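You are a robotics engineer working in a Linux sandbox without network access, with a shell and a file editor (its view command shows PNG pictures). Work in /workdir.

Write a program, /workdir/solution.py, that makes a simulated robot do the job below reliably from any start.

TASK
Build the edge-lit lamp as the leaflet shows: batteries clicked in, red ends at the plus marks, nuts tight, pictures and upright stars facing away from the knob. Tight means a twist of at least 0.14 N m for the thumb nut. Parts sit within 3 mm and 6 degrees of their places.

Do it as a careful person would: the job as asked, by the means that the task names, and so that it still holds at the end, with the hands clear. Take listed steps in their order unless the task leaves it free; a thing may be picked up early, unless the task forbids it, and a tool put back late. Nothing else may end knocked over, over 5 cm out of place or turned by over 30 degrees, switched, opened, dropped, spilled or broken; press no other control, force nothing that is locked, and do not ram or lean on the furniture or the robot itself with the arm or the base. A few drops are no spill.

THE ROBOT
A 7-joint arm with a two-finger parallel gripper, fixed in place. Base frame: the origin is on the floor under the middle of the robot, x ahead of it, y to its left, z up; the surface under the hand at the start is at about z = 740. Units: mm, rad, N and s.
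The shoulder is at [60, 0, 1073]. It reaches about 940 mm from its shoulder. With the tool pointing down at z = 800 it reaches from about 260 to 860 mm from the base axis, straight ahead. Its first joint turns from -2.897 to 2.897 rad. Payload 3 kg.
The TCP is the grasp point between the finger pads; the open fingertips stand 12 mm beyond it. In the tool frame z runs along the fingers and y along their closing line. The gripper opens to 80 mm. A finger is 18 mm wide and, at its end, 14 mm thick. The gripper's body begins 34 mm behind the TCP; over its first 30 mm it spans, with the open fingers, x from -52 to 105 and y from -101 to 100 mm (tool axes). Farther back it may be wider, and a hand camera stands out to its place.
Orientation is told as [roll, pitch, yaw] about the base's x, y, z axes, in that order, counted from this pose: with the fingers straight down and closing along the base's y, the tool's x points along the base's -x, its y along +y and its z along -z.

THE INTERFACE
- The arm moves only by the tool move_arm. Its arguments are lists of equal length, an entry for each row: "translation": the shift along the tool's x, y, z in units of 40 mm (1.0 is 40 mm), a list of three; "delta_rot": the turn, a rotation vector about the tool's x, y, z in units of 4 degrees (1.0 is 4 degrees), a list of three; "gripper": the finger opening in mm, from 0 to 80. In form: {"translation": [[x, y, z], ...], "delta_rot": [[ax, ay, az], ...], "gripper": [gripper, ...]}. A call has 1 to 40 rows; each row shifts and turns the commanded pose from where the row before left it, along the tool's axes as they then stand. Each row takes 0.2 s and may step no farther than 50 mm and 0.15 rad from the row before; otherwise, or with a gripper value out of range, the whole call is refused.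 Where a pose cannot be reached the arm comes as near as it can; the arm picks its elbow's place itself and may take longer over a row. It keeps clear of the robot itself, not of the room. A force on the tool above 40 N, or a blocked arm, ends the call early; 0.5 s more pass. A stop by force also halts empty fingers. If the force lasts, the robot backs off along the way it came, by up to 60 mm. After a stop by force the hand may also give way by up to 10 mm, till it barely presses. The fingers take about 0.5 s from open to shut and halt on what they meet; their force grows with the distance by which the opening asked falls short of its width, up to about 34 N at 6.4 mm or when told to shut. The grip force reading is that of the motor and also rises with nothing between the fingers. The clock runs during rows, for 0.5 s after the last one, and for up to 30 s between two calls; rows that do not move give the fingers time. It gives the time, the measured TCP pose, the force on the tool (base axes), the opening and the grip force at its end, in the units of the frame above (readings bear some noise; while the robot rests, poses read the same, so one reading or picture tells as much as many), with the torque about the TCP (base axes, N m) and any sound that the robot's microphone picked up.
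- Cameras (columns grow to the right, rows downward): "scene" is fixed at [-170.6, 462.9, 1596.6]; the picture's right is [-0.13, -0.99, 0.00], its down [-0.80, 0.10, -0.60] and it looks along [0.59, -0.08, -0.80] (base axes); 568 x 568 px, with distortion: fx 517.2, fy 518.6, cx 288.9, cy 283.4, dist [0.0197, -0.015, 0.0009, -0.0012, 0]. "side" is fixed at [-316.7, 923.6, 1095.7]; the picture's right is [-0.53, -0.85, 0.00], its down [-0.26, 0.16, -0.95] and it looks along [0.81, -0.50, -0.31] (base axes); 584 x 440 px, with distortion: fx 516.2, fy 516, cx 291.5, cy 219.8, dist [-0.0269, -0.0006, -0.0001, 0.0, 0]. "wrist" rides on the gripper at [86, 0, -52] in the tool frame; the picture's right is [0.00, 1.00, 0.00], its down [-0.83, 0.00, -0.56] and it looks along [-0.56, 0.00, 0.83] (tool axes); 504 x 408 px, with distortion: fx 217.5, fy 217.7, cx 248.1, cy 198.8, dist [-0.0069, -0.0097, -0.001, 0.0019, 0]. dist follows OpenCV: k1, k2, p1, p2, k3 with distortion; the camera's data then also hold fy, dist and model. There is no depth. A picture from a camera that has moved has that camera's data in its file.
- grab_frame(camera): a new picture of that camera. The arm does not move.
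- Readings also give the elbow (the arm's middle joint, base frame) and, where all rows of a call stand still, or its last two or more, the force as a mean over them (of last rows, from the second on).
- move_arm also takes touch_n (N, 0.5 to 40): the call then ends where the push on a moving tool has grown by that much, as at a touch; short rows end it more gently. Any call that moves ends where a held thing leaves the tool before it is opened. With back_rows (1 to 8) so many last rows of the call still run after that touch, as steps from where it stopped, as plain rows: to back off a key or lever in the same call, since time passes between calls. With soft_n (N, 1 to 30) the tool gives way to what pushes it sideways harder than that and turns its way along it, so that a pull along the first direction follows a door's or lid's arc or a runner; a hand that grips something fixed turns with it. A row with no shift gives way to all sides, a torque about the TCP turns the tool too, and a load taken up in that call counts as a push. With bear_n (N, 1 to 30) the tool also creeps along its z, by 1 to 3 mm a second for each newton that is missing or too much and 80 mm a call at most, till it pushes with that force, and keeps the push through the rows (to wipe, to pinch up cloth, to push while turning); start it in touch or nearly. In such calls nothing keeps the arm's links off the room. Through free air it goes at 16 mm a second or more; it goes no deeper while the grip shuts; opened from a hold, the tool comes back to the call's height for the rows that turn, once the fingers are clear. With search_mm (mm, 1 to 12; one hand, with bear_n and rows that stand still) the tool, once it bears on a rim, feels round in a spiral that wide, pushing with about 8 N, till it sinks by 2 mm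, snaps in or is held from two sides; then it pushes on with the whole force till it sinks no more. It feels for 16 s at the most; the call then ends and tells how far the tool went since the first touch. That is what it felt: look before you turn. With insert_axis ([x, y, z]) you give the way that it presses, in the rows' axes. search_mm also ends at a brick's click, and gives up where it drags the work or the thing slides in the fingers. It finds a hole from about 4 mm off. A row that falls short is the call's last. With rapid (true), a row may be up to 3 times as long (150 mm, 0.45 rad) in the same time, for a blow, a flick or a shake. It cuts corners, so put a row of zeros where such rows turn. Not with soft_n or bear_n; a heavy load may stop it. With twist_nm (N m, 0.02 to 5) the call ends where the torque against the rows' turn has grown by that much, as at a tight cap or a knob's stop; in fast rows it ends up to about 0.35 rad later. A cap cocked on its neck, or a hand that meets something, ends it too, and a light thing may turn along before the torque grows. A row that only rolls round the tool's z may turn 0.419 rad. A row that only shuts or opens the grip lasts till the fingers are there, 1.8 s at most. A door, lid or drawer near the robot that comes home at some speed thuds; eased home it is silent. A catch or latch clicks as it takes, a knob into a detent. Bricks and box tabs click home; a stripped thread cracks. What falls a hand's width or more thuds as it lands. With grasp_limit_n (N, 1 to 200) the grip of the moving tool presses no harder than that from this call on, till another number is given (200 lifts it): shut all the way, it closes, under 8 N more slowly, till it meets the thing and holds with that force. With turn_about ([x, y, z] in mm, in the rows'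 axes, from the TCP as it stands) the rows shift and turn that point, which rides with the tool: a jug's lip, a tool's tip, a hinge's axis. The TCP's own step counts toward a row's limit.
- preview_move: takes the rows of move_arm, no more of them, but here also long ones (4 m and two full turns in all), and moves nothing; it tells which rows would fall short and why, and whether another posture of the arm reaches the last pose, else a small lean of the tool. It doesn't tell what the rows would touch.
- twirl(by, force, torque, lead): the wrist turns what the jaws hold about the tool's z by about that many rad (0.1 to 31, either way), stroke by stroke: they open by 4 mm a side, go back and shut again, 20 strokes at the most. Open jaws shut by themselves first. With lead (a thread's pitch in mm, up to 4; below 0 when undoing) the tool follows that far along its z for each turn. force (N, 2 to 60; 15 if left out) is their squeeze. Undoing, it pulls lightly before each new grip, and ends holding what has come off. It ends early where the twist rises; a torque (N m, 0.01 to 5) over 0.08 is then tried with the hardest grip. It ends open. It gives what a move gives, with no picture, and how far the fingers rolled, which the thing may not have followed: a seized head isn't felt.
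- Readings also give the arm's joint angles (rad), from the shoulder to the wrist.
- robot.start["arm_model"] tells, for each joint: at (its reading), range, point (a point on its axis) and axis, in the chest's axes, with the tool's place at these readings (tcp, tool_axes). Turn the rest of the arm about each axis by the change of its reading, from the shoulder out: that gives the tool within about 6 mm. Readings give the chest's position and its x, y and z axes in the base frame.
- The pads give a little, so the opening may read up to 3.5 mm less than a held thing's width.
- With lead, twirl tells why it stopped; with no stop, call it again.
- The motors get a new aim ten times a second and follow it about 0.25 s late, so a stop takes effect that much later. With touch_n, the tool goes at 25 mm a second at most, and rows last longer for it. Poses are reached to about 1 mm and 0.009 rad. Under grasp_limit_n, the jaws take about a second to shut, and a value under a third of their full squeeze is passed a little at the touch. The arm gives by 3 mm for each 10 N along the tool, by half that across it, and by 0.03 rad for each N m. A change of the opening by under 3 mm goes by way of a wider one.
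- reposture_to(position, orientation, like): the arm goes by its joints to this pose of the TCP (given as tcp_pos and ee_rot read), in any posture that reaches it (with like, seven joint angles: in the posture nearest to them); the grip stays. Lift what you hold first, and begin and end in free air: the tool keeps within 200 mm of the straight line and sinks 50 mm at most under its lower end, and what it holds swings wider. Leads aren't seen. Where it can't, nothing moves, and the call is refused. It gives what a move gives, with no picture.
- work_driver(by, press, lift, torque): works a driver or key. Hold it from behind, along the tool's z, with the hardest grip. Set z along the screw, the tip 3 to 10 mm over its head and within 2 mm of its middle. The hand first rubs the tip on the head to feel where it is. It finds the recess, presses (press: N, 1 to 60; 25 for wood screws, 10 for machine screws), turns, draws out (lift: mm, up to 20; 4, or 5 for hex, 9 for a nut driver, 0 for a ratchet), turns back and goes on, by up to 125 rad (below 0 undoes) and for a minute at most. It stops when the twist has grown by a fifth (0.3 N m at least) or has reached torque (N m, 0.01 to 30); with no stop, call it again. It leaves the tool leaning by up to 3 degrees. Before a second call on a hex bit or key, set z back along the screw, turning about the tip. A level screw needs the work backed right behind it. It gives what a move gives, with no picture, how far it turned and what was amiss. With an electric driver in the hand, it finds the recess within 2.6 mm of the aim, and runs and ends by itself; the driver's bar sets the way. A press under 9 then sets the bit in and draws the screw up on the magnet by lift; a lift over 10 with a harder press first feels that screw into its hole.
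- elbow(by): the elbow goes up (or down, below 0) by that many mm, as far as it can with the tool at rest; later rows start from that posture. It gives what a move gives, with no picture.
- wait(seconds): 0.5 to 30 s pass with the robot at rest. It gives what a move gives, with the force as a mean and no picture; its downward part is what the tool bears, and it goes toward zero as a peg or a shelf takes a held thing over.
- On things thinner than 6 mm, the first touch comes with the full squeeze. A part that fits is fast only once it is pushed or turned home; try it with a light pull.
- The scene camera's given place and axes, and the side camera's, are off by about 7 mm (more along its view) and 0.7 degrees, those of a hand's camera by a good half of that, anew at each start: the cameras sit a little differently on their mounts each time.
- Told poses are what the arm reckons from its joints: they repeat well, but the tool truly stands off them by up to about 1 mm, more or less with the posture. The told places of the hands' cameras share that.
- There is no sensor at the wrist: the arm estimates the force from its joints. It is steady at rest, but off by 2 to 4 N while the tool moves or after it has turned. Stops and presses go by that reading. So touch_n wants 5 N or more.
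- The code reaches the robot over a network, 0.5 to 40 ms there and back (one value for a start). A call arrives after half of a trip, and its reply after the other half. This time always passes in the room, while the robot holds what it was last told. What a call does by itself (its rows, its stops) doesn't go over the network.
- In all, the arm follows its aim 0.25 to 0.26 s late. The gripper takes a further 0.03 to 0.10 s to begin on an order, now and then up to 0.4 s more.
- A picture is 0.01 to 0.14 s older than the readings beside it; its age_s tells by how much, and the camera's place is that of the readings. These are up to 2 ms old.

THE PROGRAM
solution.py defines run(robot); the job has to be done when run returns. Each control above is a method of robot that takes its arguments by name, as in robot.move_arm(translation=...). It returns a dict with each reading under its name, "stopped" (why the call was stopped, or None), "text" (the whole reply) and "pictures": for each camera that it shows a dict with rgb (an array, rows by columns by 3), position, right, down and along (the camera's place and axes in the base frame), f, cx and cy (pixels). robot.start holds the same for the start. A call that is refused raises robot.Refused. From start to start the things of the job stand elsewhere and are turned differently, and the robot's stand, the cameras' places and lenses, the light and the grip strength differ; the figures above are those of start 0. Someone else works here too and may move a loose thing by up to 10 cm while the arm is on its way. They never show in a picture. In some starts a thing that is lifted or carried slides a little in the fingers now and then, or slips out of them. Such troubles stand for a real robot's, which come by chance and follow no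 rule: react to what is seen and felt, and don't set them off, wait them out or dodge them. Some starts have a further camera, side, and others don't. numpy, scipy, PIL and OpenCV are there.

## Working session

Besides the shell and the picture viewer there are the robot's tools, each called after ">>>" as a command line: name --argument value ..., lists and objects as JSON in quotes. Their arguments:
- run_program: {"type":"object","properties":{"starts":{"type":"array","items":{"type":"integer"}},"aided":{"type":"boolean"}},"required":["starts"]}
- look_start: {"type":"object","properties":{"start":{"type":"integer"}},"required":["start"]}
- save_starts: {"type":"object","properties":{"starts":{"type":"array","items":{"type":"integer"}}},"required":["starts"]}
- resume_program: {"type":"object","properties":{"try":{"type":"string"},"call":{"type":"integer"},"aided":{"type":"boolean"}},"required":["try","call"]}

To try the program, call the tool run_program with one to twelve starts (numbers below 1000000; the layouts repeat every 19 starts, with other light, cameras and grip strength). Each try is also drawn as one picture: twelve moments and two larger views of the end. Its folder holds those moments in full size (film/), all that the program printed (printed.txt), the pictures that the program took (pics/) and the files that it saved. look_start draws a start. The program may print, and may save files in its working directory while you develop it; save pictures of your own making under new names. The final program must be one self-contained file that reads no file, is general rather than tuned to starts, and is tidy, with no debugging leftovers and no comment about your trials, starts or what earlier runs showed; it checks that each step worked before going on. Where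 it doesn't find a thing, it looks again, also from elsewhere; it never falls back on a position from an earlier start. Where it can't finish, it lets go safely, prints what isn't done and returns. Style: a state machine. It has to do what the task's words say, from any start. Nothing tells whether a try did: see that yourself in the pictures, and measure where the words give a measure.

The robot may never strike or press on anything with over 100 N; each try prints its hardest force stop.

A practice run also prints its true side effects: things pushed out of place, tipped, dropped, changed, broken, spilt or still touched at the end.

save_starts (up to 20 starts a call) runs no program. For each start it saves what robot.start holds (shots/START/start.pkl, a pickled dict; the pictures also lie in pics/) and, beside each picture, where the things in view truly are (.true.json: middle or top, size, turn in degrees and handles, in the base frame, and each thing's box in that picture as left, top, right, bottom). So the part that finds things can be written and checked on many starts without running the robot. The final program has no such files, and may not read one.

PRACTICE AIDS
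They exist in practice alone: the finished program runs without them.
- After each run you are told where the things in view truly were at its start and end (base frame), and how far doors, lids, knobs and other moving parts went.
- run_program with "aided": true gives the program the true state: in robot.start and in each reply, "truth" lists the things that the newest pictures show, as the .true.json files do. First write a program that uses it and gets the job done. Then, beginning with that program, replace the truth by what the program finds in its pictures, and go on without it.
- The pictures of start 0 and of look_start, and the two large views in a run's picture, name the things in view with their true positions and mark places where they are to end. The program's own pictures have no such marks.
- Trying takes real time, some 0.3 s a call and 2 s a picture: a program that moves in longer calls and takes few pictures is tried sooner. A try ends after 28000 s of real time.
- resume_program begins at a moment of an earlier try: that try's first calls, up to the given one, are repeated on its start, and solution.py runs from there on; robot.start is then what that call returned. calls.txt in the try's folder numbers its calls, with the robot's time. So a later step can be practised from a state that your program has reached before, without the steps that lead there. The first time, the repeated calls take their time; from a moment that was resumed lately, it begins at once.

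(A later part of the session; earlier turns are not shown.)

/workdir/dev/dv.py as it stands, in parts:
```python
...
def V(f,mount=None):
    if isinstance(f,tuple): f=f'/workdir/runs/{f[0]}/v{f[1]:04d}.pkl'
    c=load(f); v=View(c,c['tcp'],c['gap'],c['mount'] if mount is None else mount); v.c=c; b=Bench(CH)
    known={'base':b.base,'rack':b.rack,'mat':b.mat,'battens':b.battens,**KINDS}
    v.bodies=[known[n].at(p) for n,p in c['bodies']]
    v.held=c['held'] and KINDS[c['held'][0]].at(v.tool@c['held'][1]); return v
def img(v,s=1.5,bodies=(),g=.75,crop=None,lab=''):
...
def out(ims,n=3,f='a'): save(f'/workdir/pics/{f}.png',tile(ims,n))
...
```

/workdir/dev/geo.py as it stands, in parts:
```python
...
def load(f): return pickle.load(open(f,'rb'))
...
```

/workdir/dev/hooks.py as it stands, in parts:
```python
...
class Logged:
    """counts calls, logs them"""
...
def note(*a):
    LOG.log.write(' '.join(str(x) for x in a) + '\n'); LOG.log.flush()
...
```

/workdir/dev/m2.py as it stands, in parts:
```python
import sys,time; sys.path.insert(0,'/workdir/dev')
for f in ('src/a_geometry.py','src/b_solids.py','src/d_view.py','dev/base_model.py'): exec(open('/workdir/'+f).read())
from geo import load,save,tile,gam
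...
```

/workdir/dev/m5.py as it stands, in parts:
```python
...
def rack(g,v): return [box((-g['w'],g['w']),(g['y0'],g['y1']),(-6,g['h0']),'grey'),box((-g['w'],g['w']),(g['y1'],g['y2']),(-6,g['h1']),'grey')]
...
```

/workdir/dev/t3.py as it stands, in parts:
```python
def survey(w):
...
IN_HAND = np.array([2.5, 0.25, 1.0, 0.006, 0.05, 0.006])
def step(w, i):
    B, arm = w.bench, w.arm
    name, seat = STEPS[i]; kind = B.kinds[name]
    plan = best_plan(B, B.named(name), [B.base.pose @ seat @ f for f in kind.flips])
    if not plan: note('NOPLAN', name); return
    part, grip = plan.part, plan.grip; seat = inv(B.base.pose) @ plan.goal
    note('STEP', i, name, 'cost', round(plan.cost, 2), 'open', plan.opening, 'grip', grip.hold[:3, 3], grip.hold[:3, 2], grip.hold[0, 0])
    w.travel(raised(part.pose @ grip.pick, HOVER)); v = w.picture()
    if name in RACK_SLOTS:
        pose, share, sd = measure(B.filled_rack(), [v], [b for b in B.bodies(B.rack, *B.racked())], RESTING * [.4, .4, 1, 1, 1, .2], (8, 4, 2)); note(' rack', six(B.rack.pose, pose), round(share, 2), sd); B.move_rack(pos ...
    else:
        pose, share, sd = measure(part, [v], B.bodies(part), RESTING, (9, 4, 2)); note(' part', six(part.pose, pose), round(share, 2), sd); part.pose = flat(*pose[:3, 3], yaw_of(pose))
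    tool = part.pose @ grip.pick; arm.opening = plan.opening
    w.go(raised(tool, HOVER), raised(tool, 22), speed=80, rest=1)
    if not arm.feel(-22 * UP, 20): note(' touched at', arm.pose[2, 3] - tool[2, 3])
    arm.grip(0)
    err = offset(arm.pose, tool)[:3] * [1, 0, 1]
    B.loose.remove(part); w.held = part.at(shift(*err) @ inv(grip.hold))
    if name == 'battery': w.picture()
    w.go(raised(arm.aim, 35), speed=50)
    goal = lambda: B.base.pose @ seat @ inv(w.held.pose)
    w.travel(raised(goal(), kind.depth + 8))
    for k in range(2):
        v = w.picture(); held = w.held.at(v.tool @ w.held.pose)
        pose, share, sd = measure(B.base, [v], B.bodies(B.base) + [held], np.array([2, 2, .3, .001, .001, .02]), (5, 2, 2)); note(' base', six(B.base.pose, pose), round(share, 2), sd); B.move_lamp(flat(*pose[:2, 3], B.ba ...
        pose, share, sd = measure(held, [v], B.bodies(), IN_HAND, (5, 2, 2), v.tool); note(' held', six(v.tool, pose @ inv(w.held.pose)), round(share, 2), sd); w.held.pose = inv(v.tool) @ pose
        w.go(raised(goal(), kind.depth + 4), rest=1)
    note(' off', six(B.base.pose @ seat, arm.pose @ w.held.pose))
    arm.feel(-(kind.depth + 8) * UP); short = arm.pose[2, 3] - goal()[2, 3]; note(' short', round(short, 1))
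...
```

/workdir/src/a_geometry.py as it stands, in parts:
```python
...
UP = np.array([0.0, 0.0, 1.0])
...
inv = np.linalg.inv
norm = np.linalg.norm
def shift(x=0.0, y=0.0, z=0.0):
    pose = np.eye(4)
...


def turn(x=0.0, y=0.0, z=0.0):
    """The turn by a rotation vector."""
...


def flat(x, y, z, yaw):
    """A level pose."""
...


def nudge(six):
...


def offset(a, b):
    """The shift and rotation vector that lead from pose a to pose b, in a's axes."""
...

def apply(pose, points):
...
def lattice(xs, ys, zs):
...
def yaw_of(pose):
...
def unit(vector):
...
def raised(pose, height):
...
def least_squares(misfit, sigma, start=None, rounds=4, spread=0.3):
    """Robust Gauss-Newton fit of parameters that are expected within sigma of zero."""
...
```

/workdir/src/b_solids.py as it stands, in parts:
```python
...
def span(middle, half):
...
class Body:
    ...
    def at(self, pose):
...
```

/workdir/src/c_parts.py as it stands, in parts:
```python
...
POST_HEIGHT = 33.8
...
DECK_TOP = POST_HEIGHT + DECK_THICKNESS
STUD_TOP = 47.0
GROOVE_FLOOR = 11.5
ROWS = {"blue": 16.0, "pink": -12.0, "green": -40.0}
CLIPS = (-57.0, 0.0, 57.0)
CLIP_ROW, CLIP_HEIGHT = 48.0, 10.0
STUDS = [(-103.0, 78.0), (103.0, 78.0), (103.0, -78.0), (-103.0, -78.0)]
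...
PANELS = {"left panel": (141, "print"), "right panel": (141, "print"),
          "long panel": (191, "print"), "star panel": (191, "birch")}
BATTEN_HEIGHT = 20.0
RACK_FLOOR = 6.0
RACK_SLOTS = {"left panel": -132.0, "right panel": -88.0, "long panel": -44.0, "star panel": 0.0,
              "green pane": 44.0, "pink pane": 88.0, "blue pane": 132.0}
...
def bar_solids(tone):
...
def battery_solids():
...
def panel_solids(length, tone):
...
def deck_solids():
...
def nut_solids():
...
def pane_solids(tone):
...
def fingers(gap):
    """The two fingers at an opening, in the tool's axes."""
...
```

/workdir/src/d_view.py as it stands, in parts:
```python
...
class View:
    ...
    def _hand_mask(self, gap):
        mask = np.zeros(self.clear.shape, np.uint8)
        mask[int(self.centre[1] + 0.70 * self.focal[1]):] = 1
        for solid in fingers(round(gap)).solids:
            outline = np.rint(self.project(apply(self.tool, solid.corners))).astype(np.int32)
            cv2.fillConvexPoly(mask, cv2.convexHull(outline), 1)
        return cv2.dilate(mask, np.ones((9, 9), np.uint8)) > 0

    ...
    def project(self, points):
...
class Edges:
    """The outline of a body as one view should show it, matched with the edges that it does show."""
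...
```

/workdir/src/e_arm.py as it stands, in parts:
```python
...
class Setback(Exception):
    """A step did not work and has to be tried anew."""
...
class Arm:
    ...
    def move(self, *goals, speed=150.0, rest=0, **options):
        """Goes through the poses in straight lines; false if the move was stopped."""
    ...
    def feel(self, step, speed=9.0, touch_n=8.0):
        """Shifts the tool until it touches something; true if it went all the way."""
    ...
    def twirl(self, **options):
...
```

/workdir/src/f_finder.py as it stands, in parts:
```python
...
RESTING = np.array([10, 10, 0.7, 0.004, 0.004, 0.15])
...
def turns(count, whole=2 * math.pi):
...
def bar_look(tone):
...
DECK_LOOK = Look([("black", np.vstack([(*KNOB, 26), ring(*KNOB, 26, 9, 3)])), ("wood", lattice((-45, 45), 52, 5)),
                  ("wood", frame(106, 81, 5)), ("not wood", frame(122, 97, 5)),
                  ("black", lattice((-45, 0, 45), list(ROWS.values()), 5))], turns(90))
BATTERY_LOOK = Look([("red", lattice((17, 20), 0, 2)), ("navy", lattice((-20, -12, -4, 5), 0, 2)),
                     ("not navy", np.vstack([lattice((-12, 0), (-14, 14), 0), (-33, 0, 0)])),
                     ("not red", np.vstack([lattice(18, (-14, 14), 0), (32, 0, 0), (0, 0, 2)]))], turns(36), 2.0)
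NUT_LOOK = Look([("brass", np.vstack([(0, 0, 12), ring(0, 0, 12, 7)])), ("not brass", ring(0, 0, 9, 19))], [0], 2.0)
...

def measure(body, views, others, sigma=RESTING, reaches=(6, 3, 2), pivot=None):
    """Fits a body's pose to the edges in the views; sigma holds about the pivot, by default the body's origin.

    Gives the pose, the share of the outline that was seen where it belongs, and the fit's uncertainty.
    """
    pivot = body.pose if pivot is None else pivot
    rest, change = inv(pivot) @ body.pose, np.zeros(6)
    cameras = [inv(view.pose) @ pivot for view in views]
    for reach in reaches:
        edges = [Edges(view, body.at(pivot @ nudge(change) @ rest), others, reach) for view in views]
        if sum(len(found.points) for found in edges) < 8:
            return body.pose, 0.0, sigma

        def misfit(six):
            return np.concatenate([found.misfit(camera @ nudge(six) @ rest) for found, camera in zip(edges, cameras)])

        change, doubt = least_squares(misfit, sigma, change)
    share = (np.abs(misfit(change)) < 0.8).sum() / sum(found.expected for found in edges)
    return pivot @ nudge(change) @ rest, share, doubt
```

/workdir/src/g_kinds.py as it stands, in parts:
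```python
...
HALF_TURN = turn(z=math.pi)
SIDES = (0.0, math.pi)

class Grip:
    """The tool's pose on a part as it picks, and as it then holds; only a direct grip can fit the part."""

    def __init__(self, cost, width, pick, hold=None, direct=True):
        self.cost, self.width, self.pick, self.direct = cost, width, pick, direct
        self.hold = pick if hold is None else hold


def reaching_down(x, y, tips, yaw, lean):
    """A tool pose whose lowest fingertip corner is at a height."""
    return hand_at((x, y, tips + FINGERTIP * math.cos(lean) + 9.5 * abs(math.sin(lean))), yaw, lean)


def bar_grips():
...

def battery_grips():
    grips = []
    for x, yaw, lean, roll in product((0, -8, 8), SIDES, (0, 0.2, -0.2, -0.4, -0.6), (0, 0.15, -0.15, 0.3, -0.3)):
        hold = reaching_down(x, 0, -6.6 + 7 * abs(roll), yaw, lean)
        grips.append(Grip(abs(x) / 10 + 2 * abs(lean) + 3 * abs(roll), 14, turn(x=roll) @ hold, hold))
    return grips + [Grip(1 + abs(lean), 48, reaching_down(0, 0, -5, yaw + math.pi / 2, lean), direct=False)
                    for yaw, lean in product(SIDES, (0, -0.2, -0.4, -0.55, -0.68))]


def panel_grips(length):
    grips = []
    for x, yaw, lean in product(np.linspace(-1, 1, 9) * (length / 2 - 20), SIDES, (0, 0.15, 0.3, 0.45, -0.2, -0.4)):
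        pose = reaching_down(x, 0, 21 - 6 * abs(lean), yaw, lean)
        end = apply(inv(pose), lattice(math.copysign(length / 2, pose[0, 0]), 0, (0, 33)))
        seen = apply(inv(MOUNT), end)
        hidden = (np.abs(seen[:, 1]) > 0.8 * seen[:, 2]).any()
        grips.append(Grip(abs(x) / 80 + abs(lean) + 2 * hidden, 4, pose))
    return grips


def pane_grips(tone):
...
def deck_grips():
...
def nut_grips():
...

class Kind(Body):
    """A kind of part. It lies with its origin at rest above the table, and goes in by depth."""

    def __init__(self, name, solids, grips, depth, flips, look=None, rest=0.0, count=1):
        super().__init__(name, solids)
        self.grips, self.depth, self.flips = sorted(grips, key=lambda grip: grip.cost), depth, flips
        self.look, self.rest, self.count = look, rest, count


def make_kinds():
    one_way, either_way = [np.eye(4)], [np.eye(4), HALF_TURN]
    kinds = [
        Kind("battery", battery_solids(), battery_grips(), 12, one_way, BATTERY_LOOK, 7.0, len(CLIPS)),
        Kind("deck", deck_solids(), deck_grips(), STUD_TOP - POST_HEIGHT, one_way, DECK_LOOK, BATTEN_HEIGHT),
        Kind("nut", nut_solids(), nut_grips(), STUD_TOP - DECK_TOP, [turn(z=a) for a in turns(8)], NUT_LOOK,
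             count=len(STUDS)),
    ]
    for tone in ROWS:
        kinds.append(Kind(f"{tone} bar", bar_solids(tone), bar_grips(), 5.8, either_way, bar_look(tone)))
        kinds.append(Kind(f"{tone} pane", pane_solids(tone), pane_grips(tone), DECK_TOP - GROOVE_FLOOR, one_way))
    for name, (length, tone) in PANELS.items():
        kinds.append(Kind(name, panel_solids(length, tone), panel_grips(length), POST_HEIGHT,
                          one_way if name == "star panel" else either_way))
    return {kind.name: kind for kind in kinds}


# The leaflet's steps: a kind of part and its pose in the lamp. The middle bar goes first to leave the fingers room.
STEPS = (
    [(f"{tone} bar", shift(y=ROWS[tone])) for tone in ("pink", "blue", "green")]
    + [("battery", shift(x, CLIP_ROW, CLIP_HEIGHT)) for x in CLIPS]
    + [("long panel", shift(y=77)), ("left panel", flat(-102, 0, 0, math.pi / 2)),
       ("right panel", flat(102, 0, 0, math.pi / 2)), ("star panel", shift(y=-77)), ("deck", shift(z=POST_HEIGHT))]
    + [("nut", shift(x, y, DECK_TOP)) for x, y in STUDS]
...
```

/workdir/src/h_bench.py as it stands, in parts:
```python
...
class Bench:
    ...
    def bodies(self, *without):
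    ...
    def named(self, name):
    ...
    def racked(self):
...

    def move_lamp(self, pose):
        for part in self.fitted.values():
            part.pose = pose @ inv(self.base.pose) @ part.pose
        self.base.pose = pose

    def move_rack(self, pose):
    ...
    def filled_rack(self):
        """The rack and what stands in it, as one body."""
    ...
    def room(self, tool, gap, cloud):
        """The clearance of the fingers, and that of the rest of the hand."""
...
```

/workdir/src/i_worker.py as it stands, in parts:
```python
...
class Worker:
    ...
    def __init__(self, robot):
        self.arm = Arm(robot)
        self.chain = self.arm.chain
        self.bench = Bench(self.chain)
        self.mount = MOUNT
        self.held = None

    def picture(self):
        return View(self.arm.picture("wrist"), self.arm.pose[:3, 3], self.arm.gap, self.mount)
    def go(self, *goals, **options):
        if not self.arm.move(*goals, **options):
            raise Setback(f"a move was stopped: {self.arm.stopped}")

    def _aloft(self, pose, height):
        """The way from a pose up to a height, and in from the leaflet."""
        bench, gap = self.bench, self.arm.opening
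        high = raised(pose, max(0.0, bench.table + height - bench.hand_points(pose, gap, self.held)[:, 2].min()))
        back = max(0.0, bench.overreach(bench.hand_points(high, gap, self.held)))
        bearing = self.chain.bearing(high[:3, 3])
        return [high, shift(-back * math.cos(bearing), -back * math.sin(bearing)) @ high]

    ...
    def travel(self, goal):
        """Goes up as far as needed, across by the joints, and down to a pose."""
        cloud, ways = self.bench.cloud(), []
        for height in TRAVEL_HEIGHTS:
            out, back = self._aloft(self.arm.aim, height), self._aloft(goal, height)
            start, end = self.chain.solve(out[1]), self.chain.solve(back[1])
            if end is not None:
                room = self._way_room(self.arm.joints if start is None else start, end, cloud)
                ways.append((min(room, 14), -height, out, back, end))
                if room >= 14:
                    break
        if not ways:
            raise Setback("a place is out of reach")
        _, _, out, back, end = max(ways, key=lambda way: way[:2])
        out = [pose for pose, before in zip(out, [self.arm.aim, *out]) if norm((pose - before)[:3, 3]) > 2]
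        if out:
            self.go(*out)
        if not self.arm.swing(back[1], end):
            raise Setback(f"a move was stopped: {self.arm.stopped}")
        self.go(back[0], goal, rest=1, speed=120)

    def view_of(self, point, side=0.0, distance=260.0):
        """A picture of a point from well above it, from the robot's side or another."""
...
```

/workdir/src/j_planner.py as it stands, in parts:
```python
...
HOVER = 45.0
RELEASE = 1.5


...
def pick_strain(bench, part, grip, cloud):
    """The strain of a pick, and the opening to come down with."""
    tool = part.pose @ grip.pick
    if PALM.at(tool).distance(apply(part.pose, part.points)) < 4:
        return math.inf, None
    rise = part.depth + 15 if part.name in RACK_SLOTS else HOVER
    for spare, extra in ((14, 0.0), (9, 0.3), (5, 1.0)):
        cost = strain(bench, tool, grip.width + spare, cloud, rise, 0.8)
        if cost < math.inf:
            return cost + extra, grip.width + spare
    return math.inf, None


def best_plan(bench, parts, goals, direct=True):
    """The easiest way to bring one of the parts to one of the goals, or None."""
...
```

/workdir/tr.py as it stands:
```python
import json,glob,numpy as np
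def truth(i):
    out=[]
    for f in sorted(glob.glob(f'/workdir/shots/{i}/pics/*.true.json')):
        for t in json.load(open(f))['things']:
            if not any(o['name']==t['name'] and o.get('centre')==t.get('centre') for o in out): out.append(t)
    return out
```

View /workdir/pics/a.png

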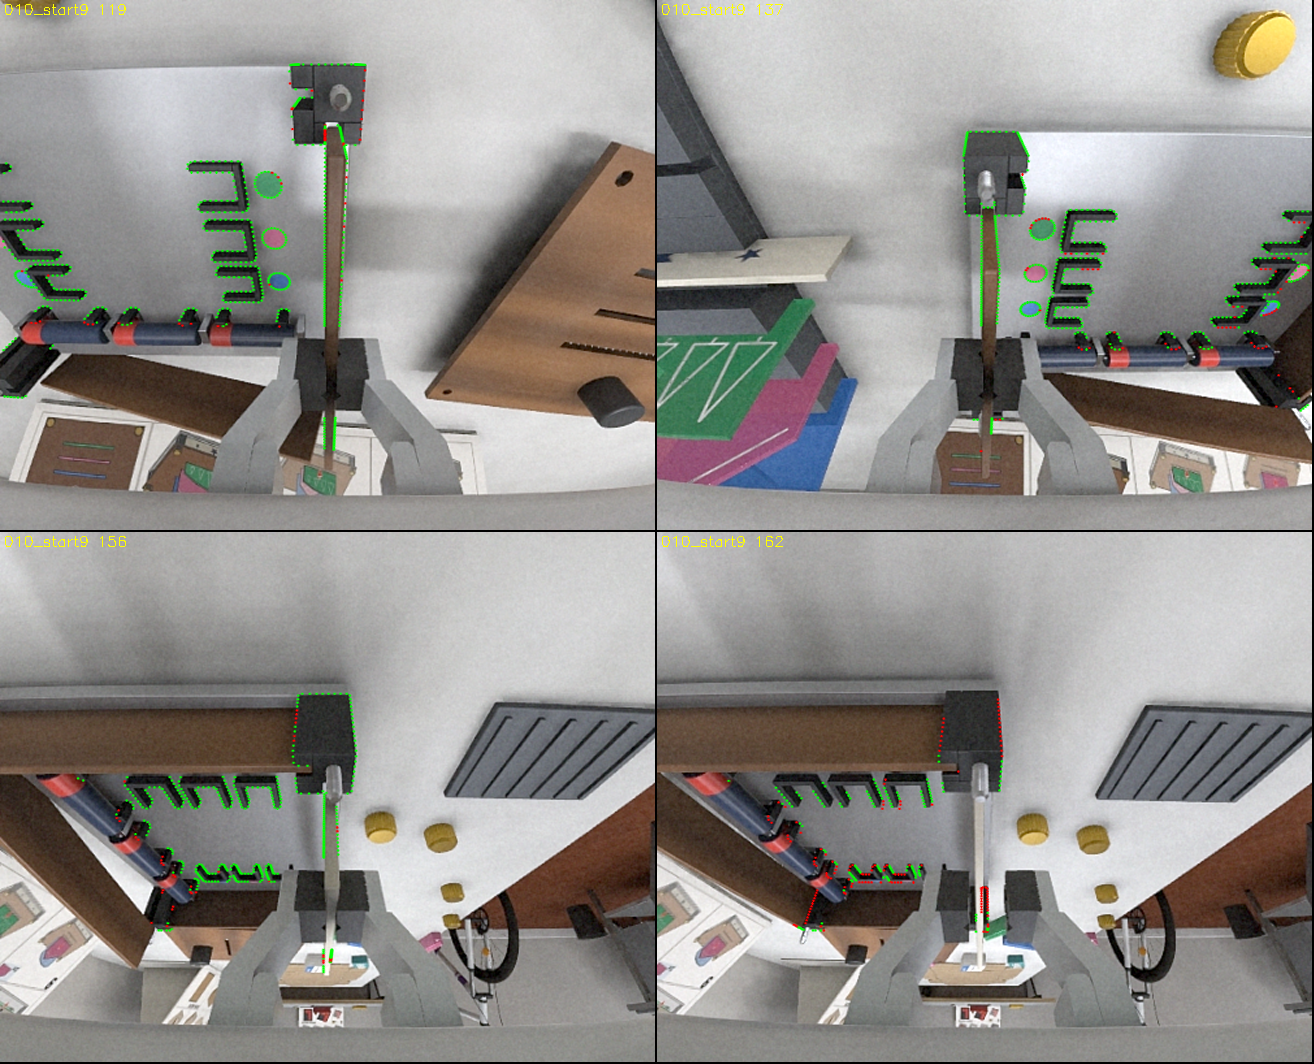

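```bash
cd /workdir; cat > /tmp/a.py <<'E'
exec(open('/workdir/dev/dv.py').read())
ims=[]
for r,n,c in (('010_start9',119,(215,40,295,120)),('010_start9',156,(215,130,295,210)),('010_start9',137,(420,0,500,80))):
    v=V((r,n)); ims.append(img(v,5.5,[],crop=c))
out(ims,3)
v=V(('010_start9',156)); b=v.bodies[0].pose
for z in (33.8,44,47): print(z,(v.project(apply(b,[(103,-78,z),(103,-75.5,z)]))-(215,130))*5.5)
E
python /tmp/a.py
```

```text
33.8 [[225.56 284.93]
 [193.77 284.95]]
44 [[229.14 385.5 ]
 [195.   385.53]]
47 [[230.3  417.97]
 [195.4  418.  ]]
```

View /workdir/pics/a.png

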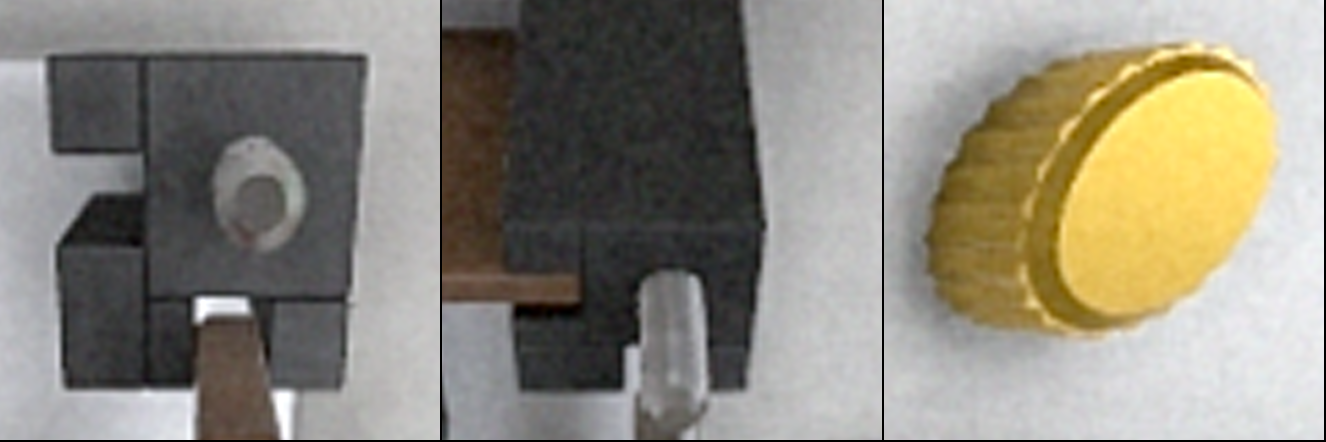

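```bash
cd /workdir; python - <<'E'
s=open('src/d_view.py').read()
a=s.index("        mask[int(self.centre[1]"); b=s.index("        for solid in fingers(round(gap)).solids:")
s=s[:a]+'''        palm = self.project(apply(self.tool, [(29, -15, -33), (29, 15, -33)]))
        mask[int(palm[:, 1].min()):] = 1
'''+s[b:]
open('src/d_view.py','w').write(s)

s=open('src/f_finder.py').read()
a=s.index("def measure(")
s=s[:a]+'''def measure(body, views, others, sigma=RESTING, reaches=(6, 3, 2), pivot=None):
    """Fits a body's pose to the edges in the views; sigma holds about the pivot, by default the body's origin.

    Gives the pose, the share of the outline that was seen where it belongs, and the fit's uncertainty.
    A seventh unknown takes up the blur that makes a whole outline look fatter or thinner.
    """
    pivot = body.pose if pivot is None else pivot
    rest, change = inv(pivot) @ body.pose, np.zeros(7)
    cameras = [inv(view.pose) @ pivot for view in views]
    for reach in reaches:
        edges = [Edges(view, body.at(pivot @ nudge(change[:6]) @ rest), others, reach) for view in views]
        if sum(len(found.points) for found in edges) < 8:
            return body.pose, 0.0, sigma

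        def misfit(seven):
            pose = nudge(seven[:6]) @ rest
            return np.concatenate([found.misfit(camera @ pose) for found, camera in zip(edges, cameras)]) + seven[6]

        change, doubt = least_squares(misfit, np.r_[sigma, 0.15], change)
    share = (np.abs(misfit(change)) < 0.8).sum() / sum(found.expected for found in edges)
    return pivot @ nudge(change[:6]) @ rest, share, doubt[:6]


def track(body, view, others, sigma=RESTING):
    """Measures a body that may have shifted by some mm since it was last seen; gives its pose and share."""
    best = measure(body, [view], others, sigma)
    for x, y, yaw in ((0, 0, 0), (0, 4, 0), (0, -4, 0), (4, 0, 0), (-4, 0, 0), (0, 0, 0.04), (0, 0, -0.04)):
        if best[1] > 0.8:
            break
        again = measure(body.at(body.pose @ flat(x, y, 0, yaw)), [view], others, sigma, (12, 6, 3, 2))
        best = again if again[1] > best[1] + 0.05 else best
    return best[:2]
'''
open('src/f_finder.py','w').write(s)

s=open('src/c_parts.py').read()
s=s.replace("CLIP_ROW, CLIP_HEIGHT = 48.0, 10.0","CLIP_ROW, CLIP_HEIGHT = 48.0, 10.8")
open('src/c_parts.py','w').write(s)

s=open('src/g_kinds.py').read()
a=s.index("def battery_grips"); b=s.index("def panel_grips")
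s=s[:a]+'''def battery_grips():
    """A battery is held only with the pads well down its sides. Gripped askew, it turns into line."""
    grips = []
    for x, yaw, lean, skew in product((0, -6, 6, -16, 16), SIDES, (0, 0.2, -0.2, -0.4, -0.6), (0, 0.3, -0.3, 0.6, -0.6)):
        hold = reaching_down(x, 0, -7.3, yaw, lean)
        grips.append(Grip(abs(x) / 10 + 2 * abs(lean) + 3 * abs(skew), 14, hold, skew, direct=abs(x) < 10))
    return grips + [Grip(1 + abs(lean), 48, reaching_down(0, 0, -6, yaw + math.pi / 2, lean), direct=False)
                    for yaw, lean in product(SIDES, (0, -0.2, -0.4, -0.55, -0.68))]


'''+s[b:]
a=s.index("class Grip:"); b=s.index("def reaching_down")
s=s[:a]+'''class Grip:
    """The tool's pose on a part as it holds, and as it picks; only a direct grip can fit the part."""

    def __init__(self, cost, width, hold, skew=0.0, direct=True):
        self.cost, self.width, self.hold, self.direct = cost, width, hold, direct
        self.pick = shift(*hold[:3, 3]) @ turn(z=skew) @ shift(*-hold[:3, 3]) @ hold
        self.span = width / math.cos(skew) + 19 * abs(math.tan(skew))


'''+s[b:]
a=s.index("class Kind(Body)"); b=s.index("# The leaflet's steps")
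s=s[:a]+'''class Kind(Body):
    """A kind of part. It lies with its origin at rest above the table, and goes in by depth, one of its ends first."""

    def __init__(self, name, solids, grips, depth, flips, ends=(), look=None, rest=0.0, count=1):
        super().__init__(name, solids)
        self.grips, self.depth, self.flips = sorted(grips, key=lambda grip: grip.cost), depth, flips
        self.ends, self.look, self.rest, self.count = ends, look, rest, count


def make_kinds():
    def ends(length):
        return lattice(span(0, length / 2), 0, 0)

    one_way, either_way = [np.eye(4)], [np.eye(4), HALF_TURN]
    kinds = [
        Kind("battery", battery_solids(), battery_grips(), 8, one_way, (), BATTERY_LOOK, 7.0, len(CLIPS)),
        Kind("deck", deck_solids(), deck_grips(), STUD_TOP - POST_HEIGHT, one_way, np.c_[STUDS, np.zeros(4)],
             DECK_LOOK, BATTEN_HEIGHT),
        Kind("nut", nut_solids(), nut_grips(), STUD_TOP - DECK_TOP, [turn(z=a) for a in turns(8)], (), NUT_LOOK,
             count=len(STUDS)),
    ]
    for tone in ROWS:
        kinds.append(Kind(f"{tone} bar", bar_solids(tone), bar_grips(), 5.8, either_way, ends(120), bar_look(tone)))
        kinds.append(Kind(f"{tone} pane", pane_solids(tone), pane_grips(tone), DECK_TOP - GROOVE_FLOOR, one_way, ends(116)))
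    for name, (length, tone) in PANELS.items():
        kinds.append(Kind(name, panel_solids(length, tone), panel_grips(length), POST_HEIGHT,
                          one_way if name == "star panel" else either_way, ends(length)))
    return {kind.name: kind for kind in kinds}


'''+s[b:]
open('src/g_kinds.py','w').write(s)

s=open('src/j_planner.py').read()
s=s.replace("grip.width + spare, cloud","grip.span + spare, cloud").replace("return cost + extra, grip.width + spare","return cost + extra, grip.span + spare").replace("RELEASE = 1.5\n","")
open('src/j_planner.py','w').write(s)

s=open('src/h_bench.py').read()
s=s.replace('''    def move_lamp(self, pose):
        for part in self.fitted.values():
            part.pose = pose @ inv(self.base.pose) @ part.pose
        self.base.pose = pose
''','''    def lamp(self):
        """What shows of the lamp from above: its deck once that is on, and its base until then."""
        return next((part for part in self.fitted.values() if part.name == "deck"), self.base)

    def move_lamp(self, pose):
        """Shifts and turns the whole lamp so that what shows of it comes to a pose."""
        shown = self.lamp().pose
        change = flat(*pose[:2, 3], shown[2, 3], yaw_of(pose)) @ inv(shown)
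        for body in (self.base, *self.fitted.values()):
            body.pose = change @ body.pose
''')
open('src/h_bench.py','w').write(s)

s=open('src/i_worker.py').read()
s=s.replace('''        if not self.arm.move(*goals, **options):
            raise Setback(f"a move was stopped: {self.arm.stopped}")
''','''        self.arm.move(*goals, **options)
        self._check()

    def _check(self):
        if self.held and self.arm.gap < self.held_gap - 2.5:
            name, self.held = self.held.name, None
            raise Setback(f"the {name} slipped out of the fingers")
        if self.arm.stopped:
            raise Setback(f"a move was {self.arm.stopped}")
''')
s=s.replace('''        if not self.arm.swing(back[1], end):
            raise Setback(f"a move was stopped: {self.arm.stopped}")
''','''        self.arm.swing(back[1], end)
        self._check()
''')
s=s.replace("        self.held = None\n\n    def picture","        self.held, self.held_gap = None, 0.0\n\n    def picture")
open('src/i_worker.py','w').write(s)
E
cat > src/k_handler.py <<'E'


# ---------------------------------------------------------------------------- handling parts

STANDING = np.array([5, 5, 0.3, 0.001, 0.001, 0.04])
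FIRMLY_HELD = np.array([2.0, 0.25, 0.6, 0.004, 0.01, 0.004])
SEATED = np.array([0.6, 0.6, 4.0, 0.01, 0.04, 0.005])
NUT_TORQUE, NUT_PITCH = 0.22, 1.0


class Handler(Worker):
    """Takes parts up and puts them into their places."""

    def sight_lamp(self, view):
        bench, lamp = self.bench, self.bench.lamp()
        held = [self.held.at(view.tool @ self.held.pose)] if self.held else []
        pose, share = track(lamp, view, bench.bodies(lamp) + held, STANDING)
        note(' lamp', six(lamp.pose, pose), round(share, 2))
        if share > 0.6:
            bench.move_lamp(pose)
        return share > 0.6

    def sight_rack(self, view):
        bench = self.bench
        pose, share = track(bench.filled_rack(), view, bench.bodies(bench.rack, *bench.racked()), STANDING)
        note(' rack', six(bench.rack.pose, pose), round(share, 2))
        if share > 0.6:
            bench.move_rack(flat(*pose[:2, 3], bench.table + RACK_FLOOR, yaw_of(pose)))
        return share > 0.6

    def sight_part(self, part, view):
        if part.name in RACK_SLOTS:
            return self.sight_rack(view)
        pose, share = track(part, view, self.bench.bodies(part))
        note(' part', six(part.pose, pose), round(share, 2))
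        if share > 0.6:
            part.pose = flat(*pose[:3, 3], yaw_of(part.pose if part.name == "nut" else pose))
        return share > 0.6

    def sight_held(self, view):
        held = self.held.at(view.tool @ self.held.pose)
        pose, share, _ = measure(held, [view], self.bench.bodies(), FIRMLY_HELD, (6, 3, 2), view.tool)
        note(' held', six(view.tool, pose @ inv(self.held.pose)), round(share, 2))
        self.held.pose = inv(view.tool) @ pose

    def take(self, plan):
        arm, part, grip = self.arm, plan.part, plan.grip
        self.travel(raised(part.pose @ grip.pick, HOVER))
        if not self.sight_part(part, self.picture()):
            raise Setback(f"the {part.name} is not where it was")
        tool, arm.opening = part.pose @ grip.pick, plan.opening
        self.go(raised(tool, HOVER), raised(tool, 22), speed=80, rest=1)
        arm.feel(-22 * UP, speed=20)
        if arm.pose[2, 3] > tool[2, 3] + 3:
            raise Setback(f"the fingers met something on the way down to the {part.name}")
        arm.grip(0)
        if not grip.width - 4 < arm.gap < grip.width + 1.5:
            raise Setback(f"the {part.name} was not gripped")
        self.held, self.held_gap = part.at(shift(*offset(arm.pose, tool)[:3] * [1, 0, 1]) @ inv(grip.hold)), arm.gap
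        self.bench.loose.remove(part)
        self.go(raised(arm.aim, 35), speed=50)

    def _tool_for(self, seat):
        return self.bench.base.pose @ seat @ inv(self.held.pose)

    def align(self, seat):
        """Brings the held part over its seat in the lamp, by what the camera shows of both."""
        height = self.held.depth + 9
        self.travel(raised(self._tool_for(seat), height))
        for _ in range(3):
            view = self.picture()
            self.sight_lamp(view)
            self.sight_held(view)
            hover = raised(self._tool_for(seat), height)
            if norm(offset(self.arm.aim, hover) * [1, 1, 1, 100, 100, 100]) < 2.5:
                return
            self.go(hover, rest=1, speed=60)

    def _way_in(self, seat):
        """Tool poses that sway the held part's far end into its opening, and then its near end."""
        part, tool = self.held, inv(self.held.pose)
        lead = max(part.ends, key=lambda end: norm(end - tool[:3, 3]))
        along, length = unit(lead), 2 * norm(lead)
        across, swing = np.cross(UP, along), 1.6 + 0.008 * tool[2, 3]
        slide = 0.0 if part.name == "deck" else 1 + 0.005 * tool[2, 3]

        def pose(height, tilt, inward, aside=0.0, veer=0.0):
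            spot = lead + (part.depth + height) * UP - inward * slide * along + aside * across
            return (self.bench.base.pose @ seat @ shift(*spot) @ turn(*(tilt * across + veer * UP) / length)
                    @ shift(*-lead) @ tool)

        sway = swing * np.array([1, 1, 0, -1, -1, 0] * 4)
        return ([pose(4, 5, 2)]
                + [pose(height, 5, 2, aside=aside) for height, aside in zip(np.linspace(2.5, -3.5, len(sway)), sway)]
                + [pose(-3.5, 5, -0.8)] * 2
                + [pose(-3.5, tilt, -0.8, veer=veer) for tilt, veer in zip(np.linspace(5, 0, len(sway)), sway)]
                + [pose(-3.5, 0, 0)] * 2)

    def lower(self, seat):
        """Lowers the held part into its seat; gives how far above it the part stopped."""
        arm, tool = self.arm, self._tool_for(seat)
        if len(self.held.ends):
            self.go(*self._way_in(seat), speed=40)
            note(' entered', six(arm.aim, arm.pose))
        else:
            self.go(raised(tool, self.held.depth + 4), speed=40, rest=1)
        arm.feel((tool[2, 3] - 3 - arm.aim[2, 3]) * UP)
        note(' short', round(arm.pose[2, 3] - tool[2, 3], 1))
        return arm.pose[2, 3] - tool[2, 3]

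    def let_go(self):
        arm, cloud = self.arm, self.bench.cloud()
        self.held = None
        arm.grip(next((arm.gap + spare for spare in (12, 8, 5)
                       if self.bench.room(arm.pose, arm.gap + spare, cloud)[0] > 1), arm.gap + 3.2))
        self.go(raised(arm.aim, 30), speed=50)

    def seated(self, part, view):
        pose, share, _ = measure(part, [view], self.bench.bodies(part), SEATED, (4, 2))
        note(' SEATED', part.name, six(part.pose, pose), round(share, 2))
E
cat >> dev/hooks.py <<'E'
def six(a, b): return (offset(a, b) * [1, 1, 1, 1e3, 1e3, 1e3]).round(1)
def dump(w, extra=None):
    B = w.bench
    pickle.dump(dict(mount=w.mount, table=B.table, aim=w.arm.aim, opening=w.arm.opening, fixed=[b.pose for b in (B.base, B.rack, B.mat, B.battens)], loose=[(p.name, p.pose) for p in B.loose],
        fitted={i: (p.name, p.pose) for i, p in B.fitted.items()}, held=w.held and (w.held.name, w.held.pose, w.held_gap), extra=extra), open(f's{LOG.n:04d}.pkl', 'wb')); note('  state', LOG.n)
def restore(w, f):
    s = pickle.load(open(f, 'rb')); B = w.bench; w.mount, B.table, w.arm.aim, w.arm.opening = s['mount'], s['table'], s['aim'], s['opening']
    B.base.pose, B.rack.pose, B.mat.pose, B.battens.pose = s['fixed']; B.loose = [B.kinds[n].at(p) for n, p in s['loose']]; B.fitted = {i: B.kinds[n].at(p) for i, (n, p) in s['fitted'].items()}
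    if s['held']: w.held, w.held_gap = B.kinds[s['held'][0]].at(s['held'][1]), s['held'][2]
    return s['extra']
E
python - <<'E'
s=open('/workdir/dev/t3.py').read()
s=s[:s.index("def six")]+'''def step(w, i):
    B, arm = w.bench, w.arm
    name, seat = STEPS[i]; kind = B.kinds[name]
    plan = best_plan(B, B.named(name), [B.base.pose @ seat @ f for f in kind.flips])
    if not plan: note('NOPLAN', name); return
    part, grip = plan.part, plan.grip; seat = inv(B.base.pose) @ plan.goal
    note('STEP', i, name, 'cost', round(plan.cost, 2), 'open', round(plan.opening), 'grip', grip.hold[:3, 3], grip.hold[:3, 2], round(grip.hold[0, 0], 2))
    w.take(plan); w.align(seat); dump(w, seat); w.lower(seat)
    if name == 'nut':
        w.picture(); arm.twirl(by=31, force=15, torque=NUT_TORQUE, lead=NUT_PITCH); note(' twirled', six(w._tool_for(seat), arm.pose)); note(arm.text[-300:])
    w.let_go(); B.fitted[i] = part; part.pose = B.base.pose @ seat
    v = w.view_of(apply(B.base.pose, (0, 0, 30)), distance=230); w.sight_lamp(v); w.seated(part, v); dump(w)
def run(robot):
    global LOG
    LOG = Logged(robot); w = Handler(LOG); survey(w)
    for i in range(len(STEPS)):
        try: step(w, i)
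        except Setback as e:
            note('SETBACK', e)
            w.let_go()
'''
open('/workdir/dev/t3.py','w').write(s)
E
./build.sh src/[a-z]_*.py dev/hooks.py dev/t3.py
```

```text
1349 solution.py
```

>>> run_program --starts '[11,9]'

```text
start 11: the program ran to its end; ended at 747 s after 280 calls; force stops 0; side effects: none; picture: runs/011_start11/film.png
truly, at the start (base frame, mm): lamp base middle [503.0, 480.0, 769.0], turned -48.0 degrees; green light bar middle [190.0, 586.0, 749.0], turned -49.0 degrees; pink light bar middle [244.0, 593.0, 749.0], turned -36.0 degrees; blue light bar middle [138.0, 552.0, 749.0], turned -58.0 degrees; short panel middle [539.0, 187.0, 763.0], turned -51.0 degrees; short panel middle [573.0, 215.0, 763.0], turned -51.0 degrees; long panel middle [607.0, 243.0, 763.0], turned -51.0 degrees; star panel middle [641.0, 271.0, 763.0], turned -51.0 degrees; green pane middle [675.0, 299.0, 786.0], turned -51.0 degrees; pink pane middle [709.0, 327.0, 805.0], turned -51.0 degrees; blue pane middle [743.0, 354.0, 822.0], turned -51.0 degrees; slotted deck middle [307.0, 716.0, 773.0], turned -42.0 degrees; battery middle [448.0, 208.0, 747.0], turned 26.0 degrees; battery middle [331.0, 425.0, 747.0], turned -5.0 degrees; battery middle [612.0, 376.0, 747.0], turned 78.0 degrees; thumb nut middle [311.0, 525.0, 747.0], turned 171.0 degrees
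truly, at the end (base frame, mm): lamp base middle [506.0, 480.0, 769.0], turned -48.0 degrees; green light bar middle [477.0, 454.0, 760.0], turned 132.0 degrees; pink light bar middle [497.0, 473.0, 760.0], turned 132.0 degrees; blue light bar middle [518.0, 491.0, 760.0], turned 132.0 degrees; short panel middle [437.0, 556.0, 768.0], turned 42.0 degrees; short panel middle [574.0, 405.0, 768.0], turned 42.0 degrees; long panel middle [563.0, 532.0, 768.0], turned 132.0 degrees; star panel middle [449.0, 429.0, 768.0], turned -48.0 degrees; green pane middle [695.0, 335.0, 786.0], turned -53.0 degrees; pink pane middle [731.0, 362.0, 805.0], turned -53.0 degrees; blue pane middle [767.0, 388.0, 822.0], turned -53.0 degrees; slotted deck middle [507.0, 480.0, 799.0], turned -48.0 degrees; battery middle [448.0, 208.0, 747.0], turned 26.0 degrees; battery middle [331.0, 425.0, 747.0], turned -5.0 degrees; battery middle [702.0, 433.0, 747.0], turned 73.0 degrees; thumb nut middle [633.0, 457.0, 800.0], turned -92.0 degrees

start 9: the program ran to its end; ended at 740 s after 313 calls; force stops 0; side effects: none; picture: runs/011_start9/film.png
truly, at the start (base frame, mm): lamp base middle [549.0, 487.0, 769.0], turned -41.0 degrees; green light bar middle [295.0, 557.0, 749.0], turned -72.0 degrees; pink light bar middle [100.0, 552.0, 749.0], turned 133.0 degrees; blue light bar middle [175.0, 596.0, 749.0], turned -171.0 degrees; short panel middle [633.0, 179.0, 763.0], turned -40.0 degrees; short panel middle [661.0, 213.0, 763.0], turned -40.0 degrees; long panel middle [689.0, 246.0, 763.0], turned -40.0 degrees; star panel middle [718.0, 280.0, 763.0], turned -40.0 degrees; green pane middle [746.0, 314.0, 786.0], turned -40.0 degrees;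 pink pane middle [774.0, 347.0, 805.0], turned -40.0 degrees; blue pane middle [803.0, 381.0, 822.0], turned -40.0 degrees; slotted deck middle [352.0, 724.0, 773.0], turned -55.0 degrees; battery middle [393.0, 439.0, 747.0], turned 130.0 degrees; battery middle [498.0, 243.0, 747.0], turned 24.0 degrees; battery middle [369.0, 316.0, 747.0], turned -150.0 degrees; thumb nut middle [207.0, 455.0, 747.0], turned 24.0 degrees
truly, at the end (base frame, mm): lamp base middle [548.0, 485.0, 769.0], turned -41.0 degrees; green light bar middle [523.0, 459.0, 766.0], turned 139.0 degrees; pink light bar middle [541.0, 476.0, 760.0], turned -41.0 degrees; blue light bar middle [558.0, 496.0, 761.0], turned 139.0 degrees; short panel middle [471.0, 551.0, 768.0], turned 49.0 degrees; short panel middle [625.0, 419.0, 768.0], turned 49.0 degrees; long panel middle [599.0, 543.0, 768.0], turned -41.0 degrees; star panel middle [498.0, 426.0, 768.0], turned -41.0 degrees; green pane middle [747.0, 314.0, 786.0], turned -40.0 degrees; pink pane middle [542.0, 475.0, 822.0], turned -41.0 degrees; blue pane middle [565.0, 503.0, 839.0], turned -41.0 degrees; slotted deck middle [549.0, 485.0, 799.0], turned -41.0 degrees; battery middle [393.0, 439.0, 747.0], turned 130.0 degrees; battery middle [536.0, 559.0, 764.0], turned -41.0 degrees; battery middle [369.0, 316.0, 747.0], turned -150.0 degrees; thumb nut middle [521.0, 611.0, 799.0], turned -37.0 degrees
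```

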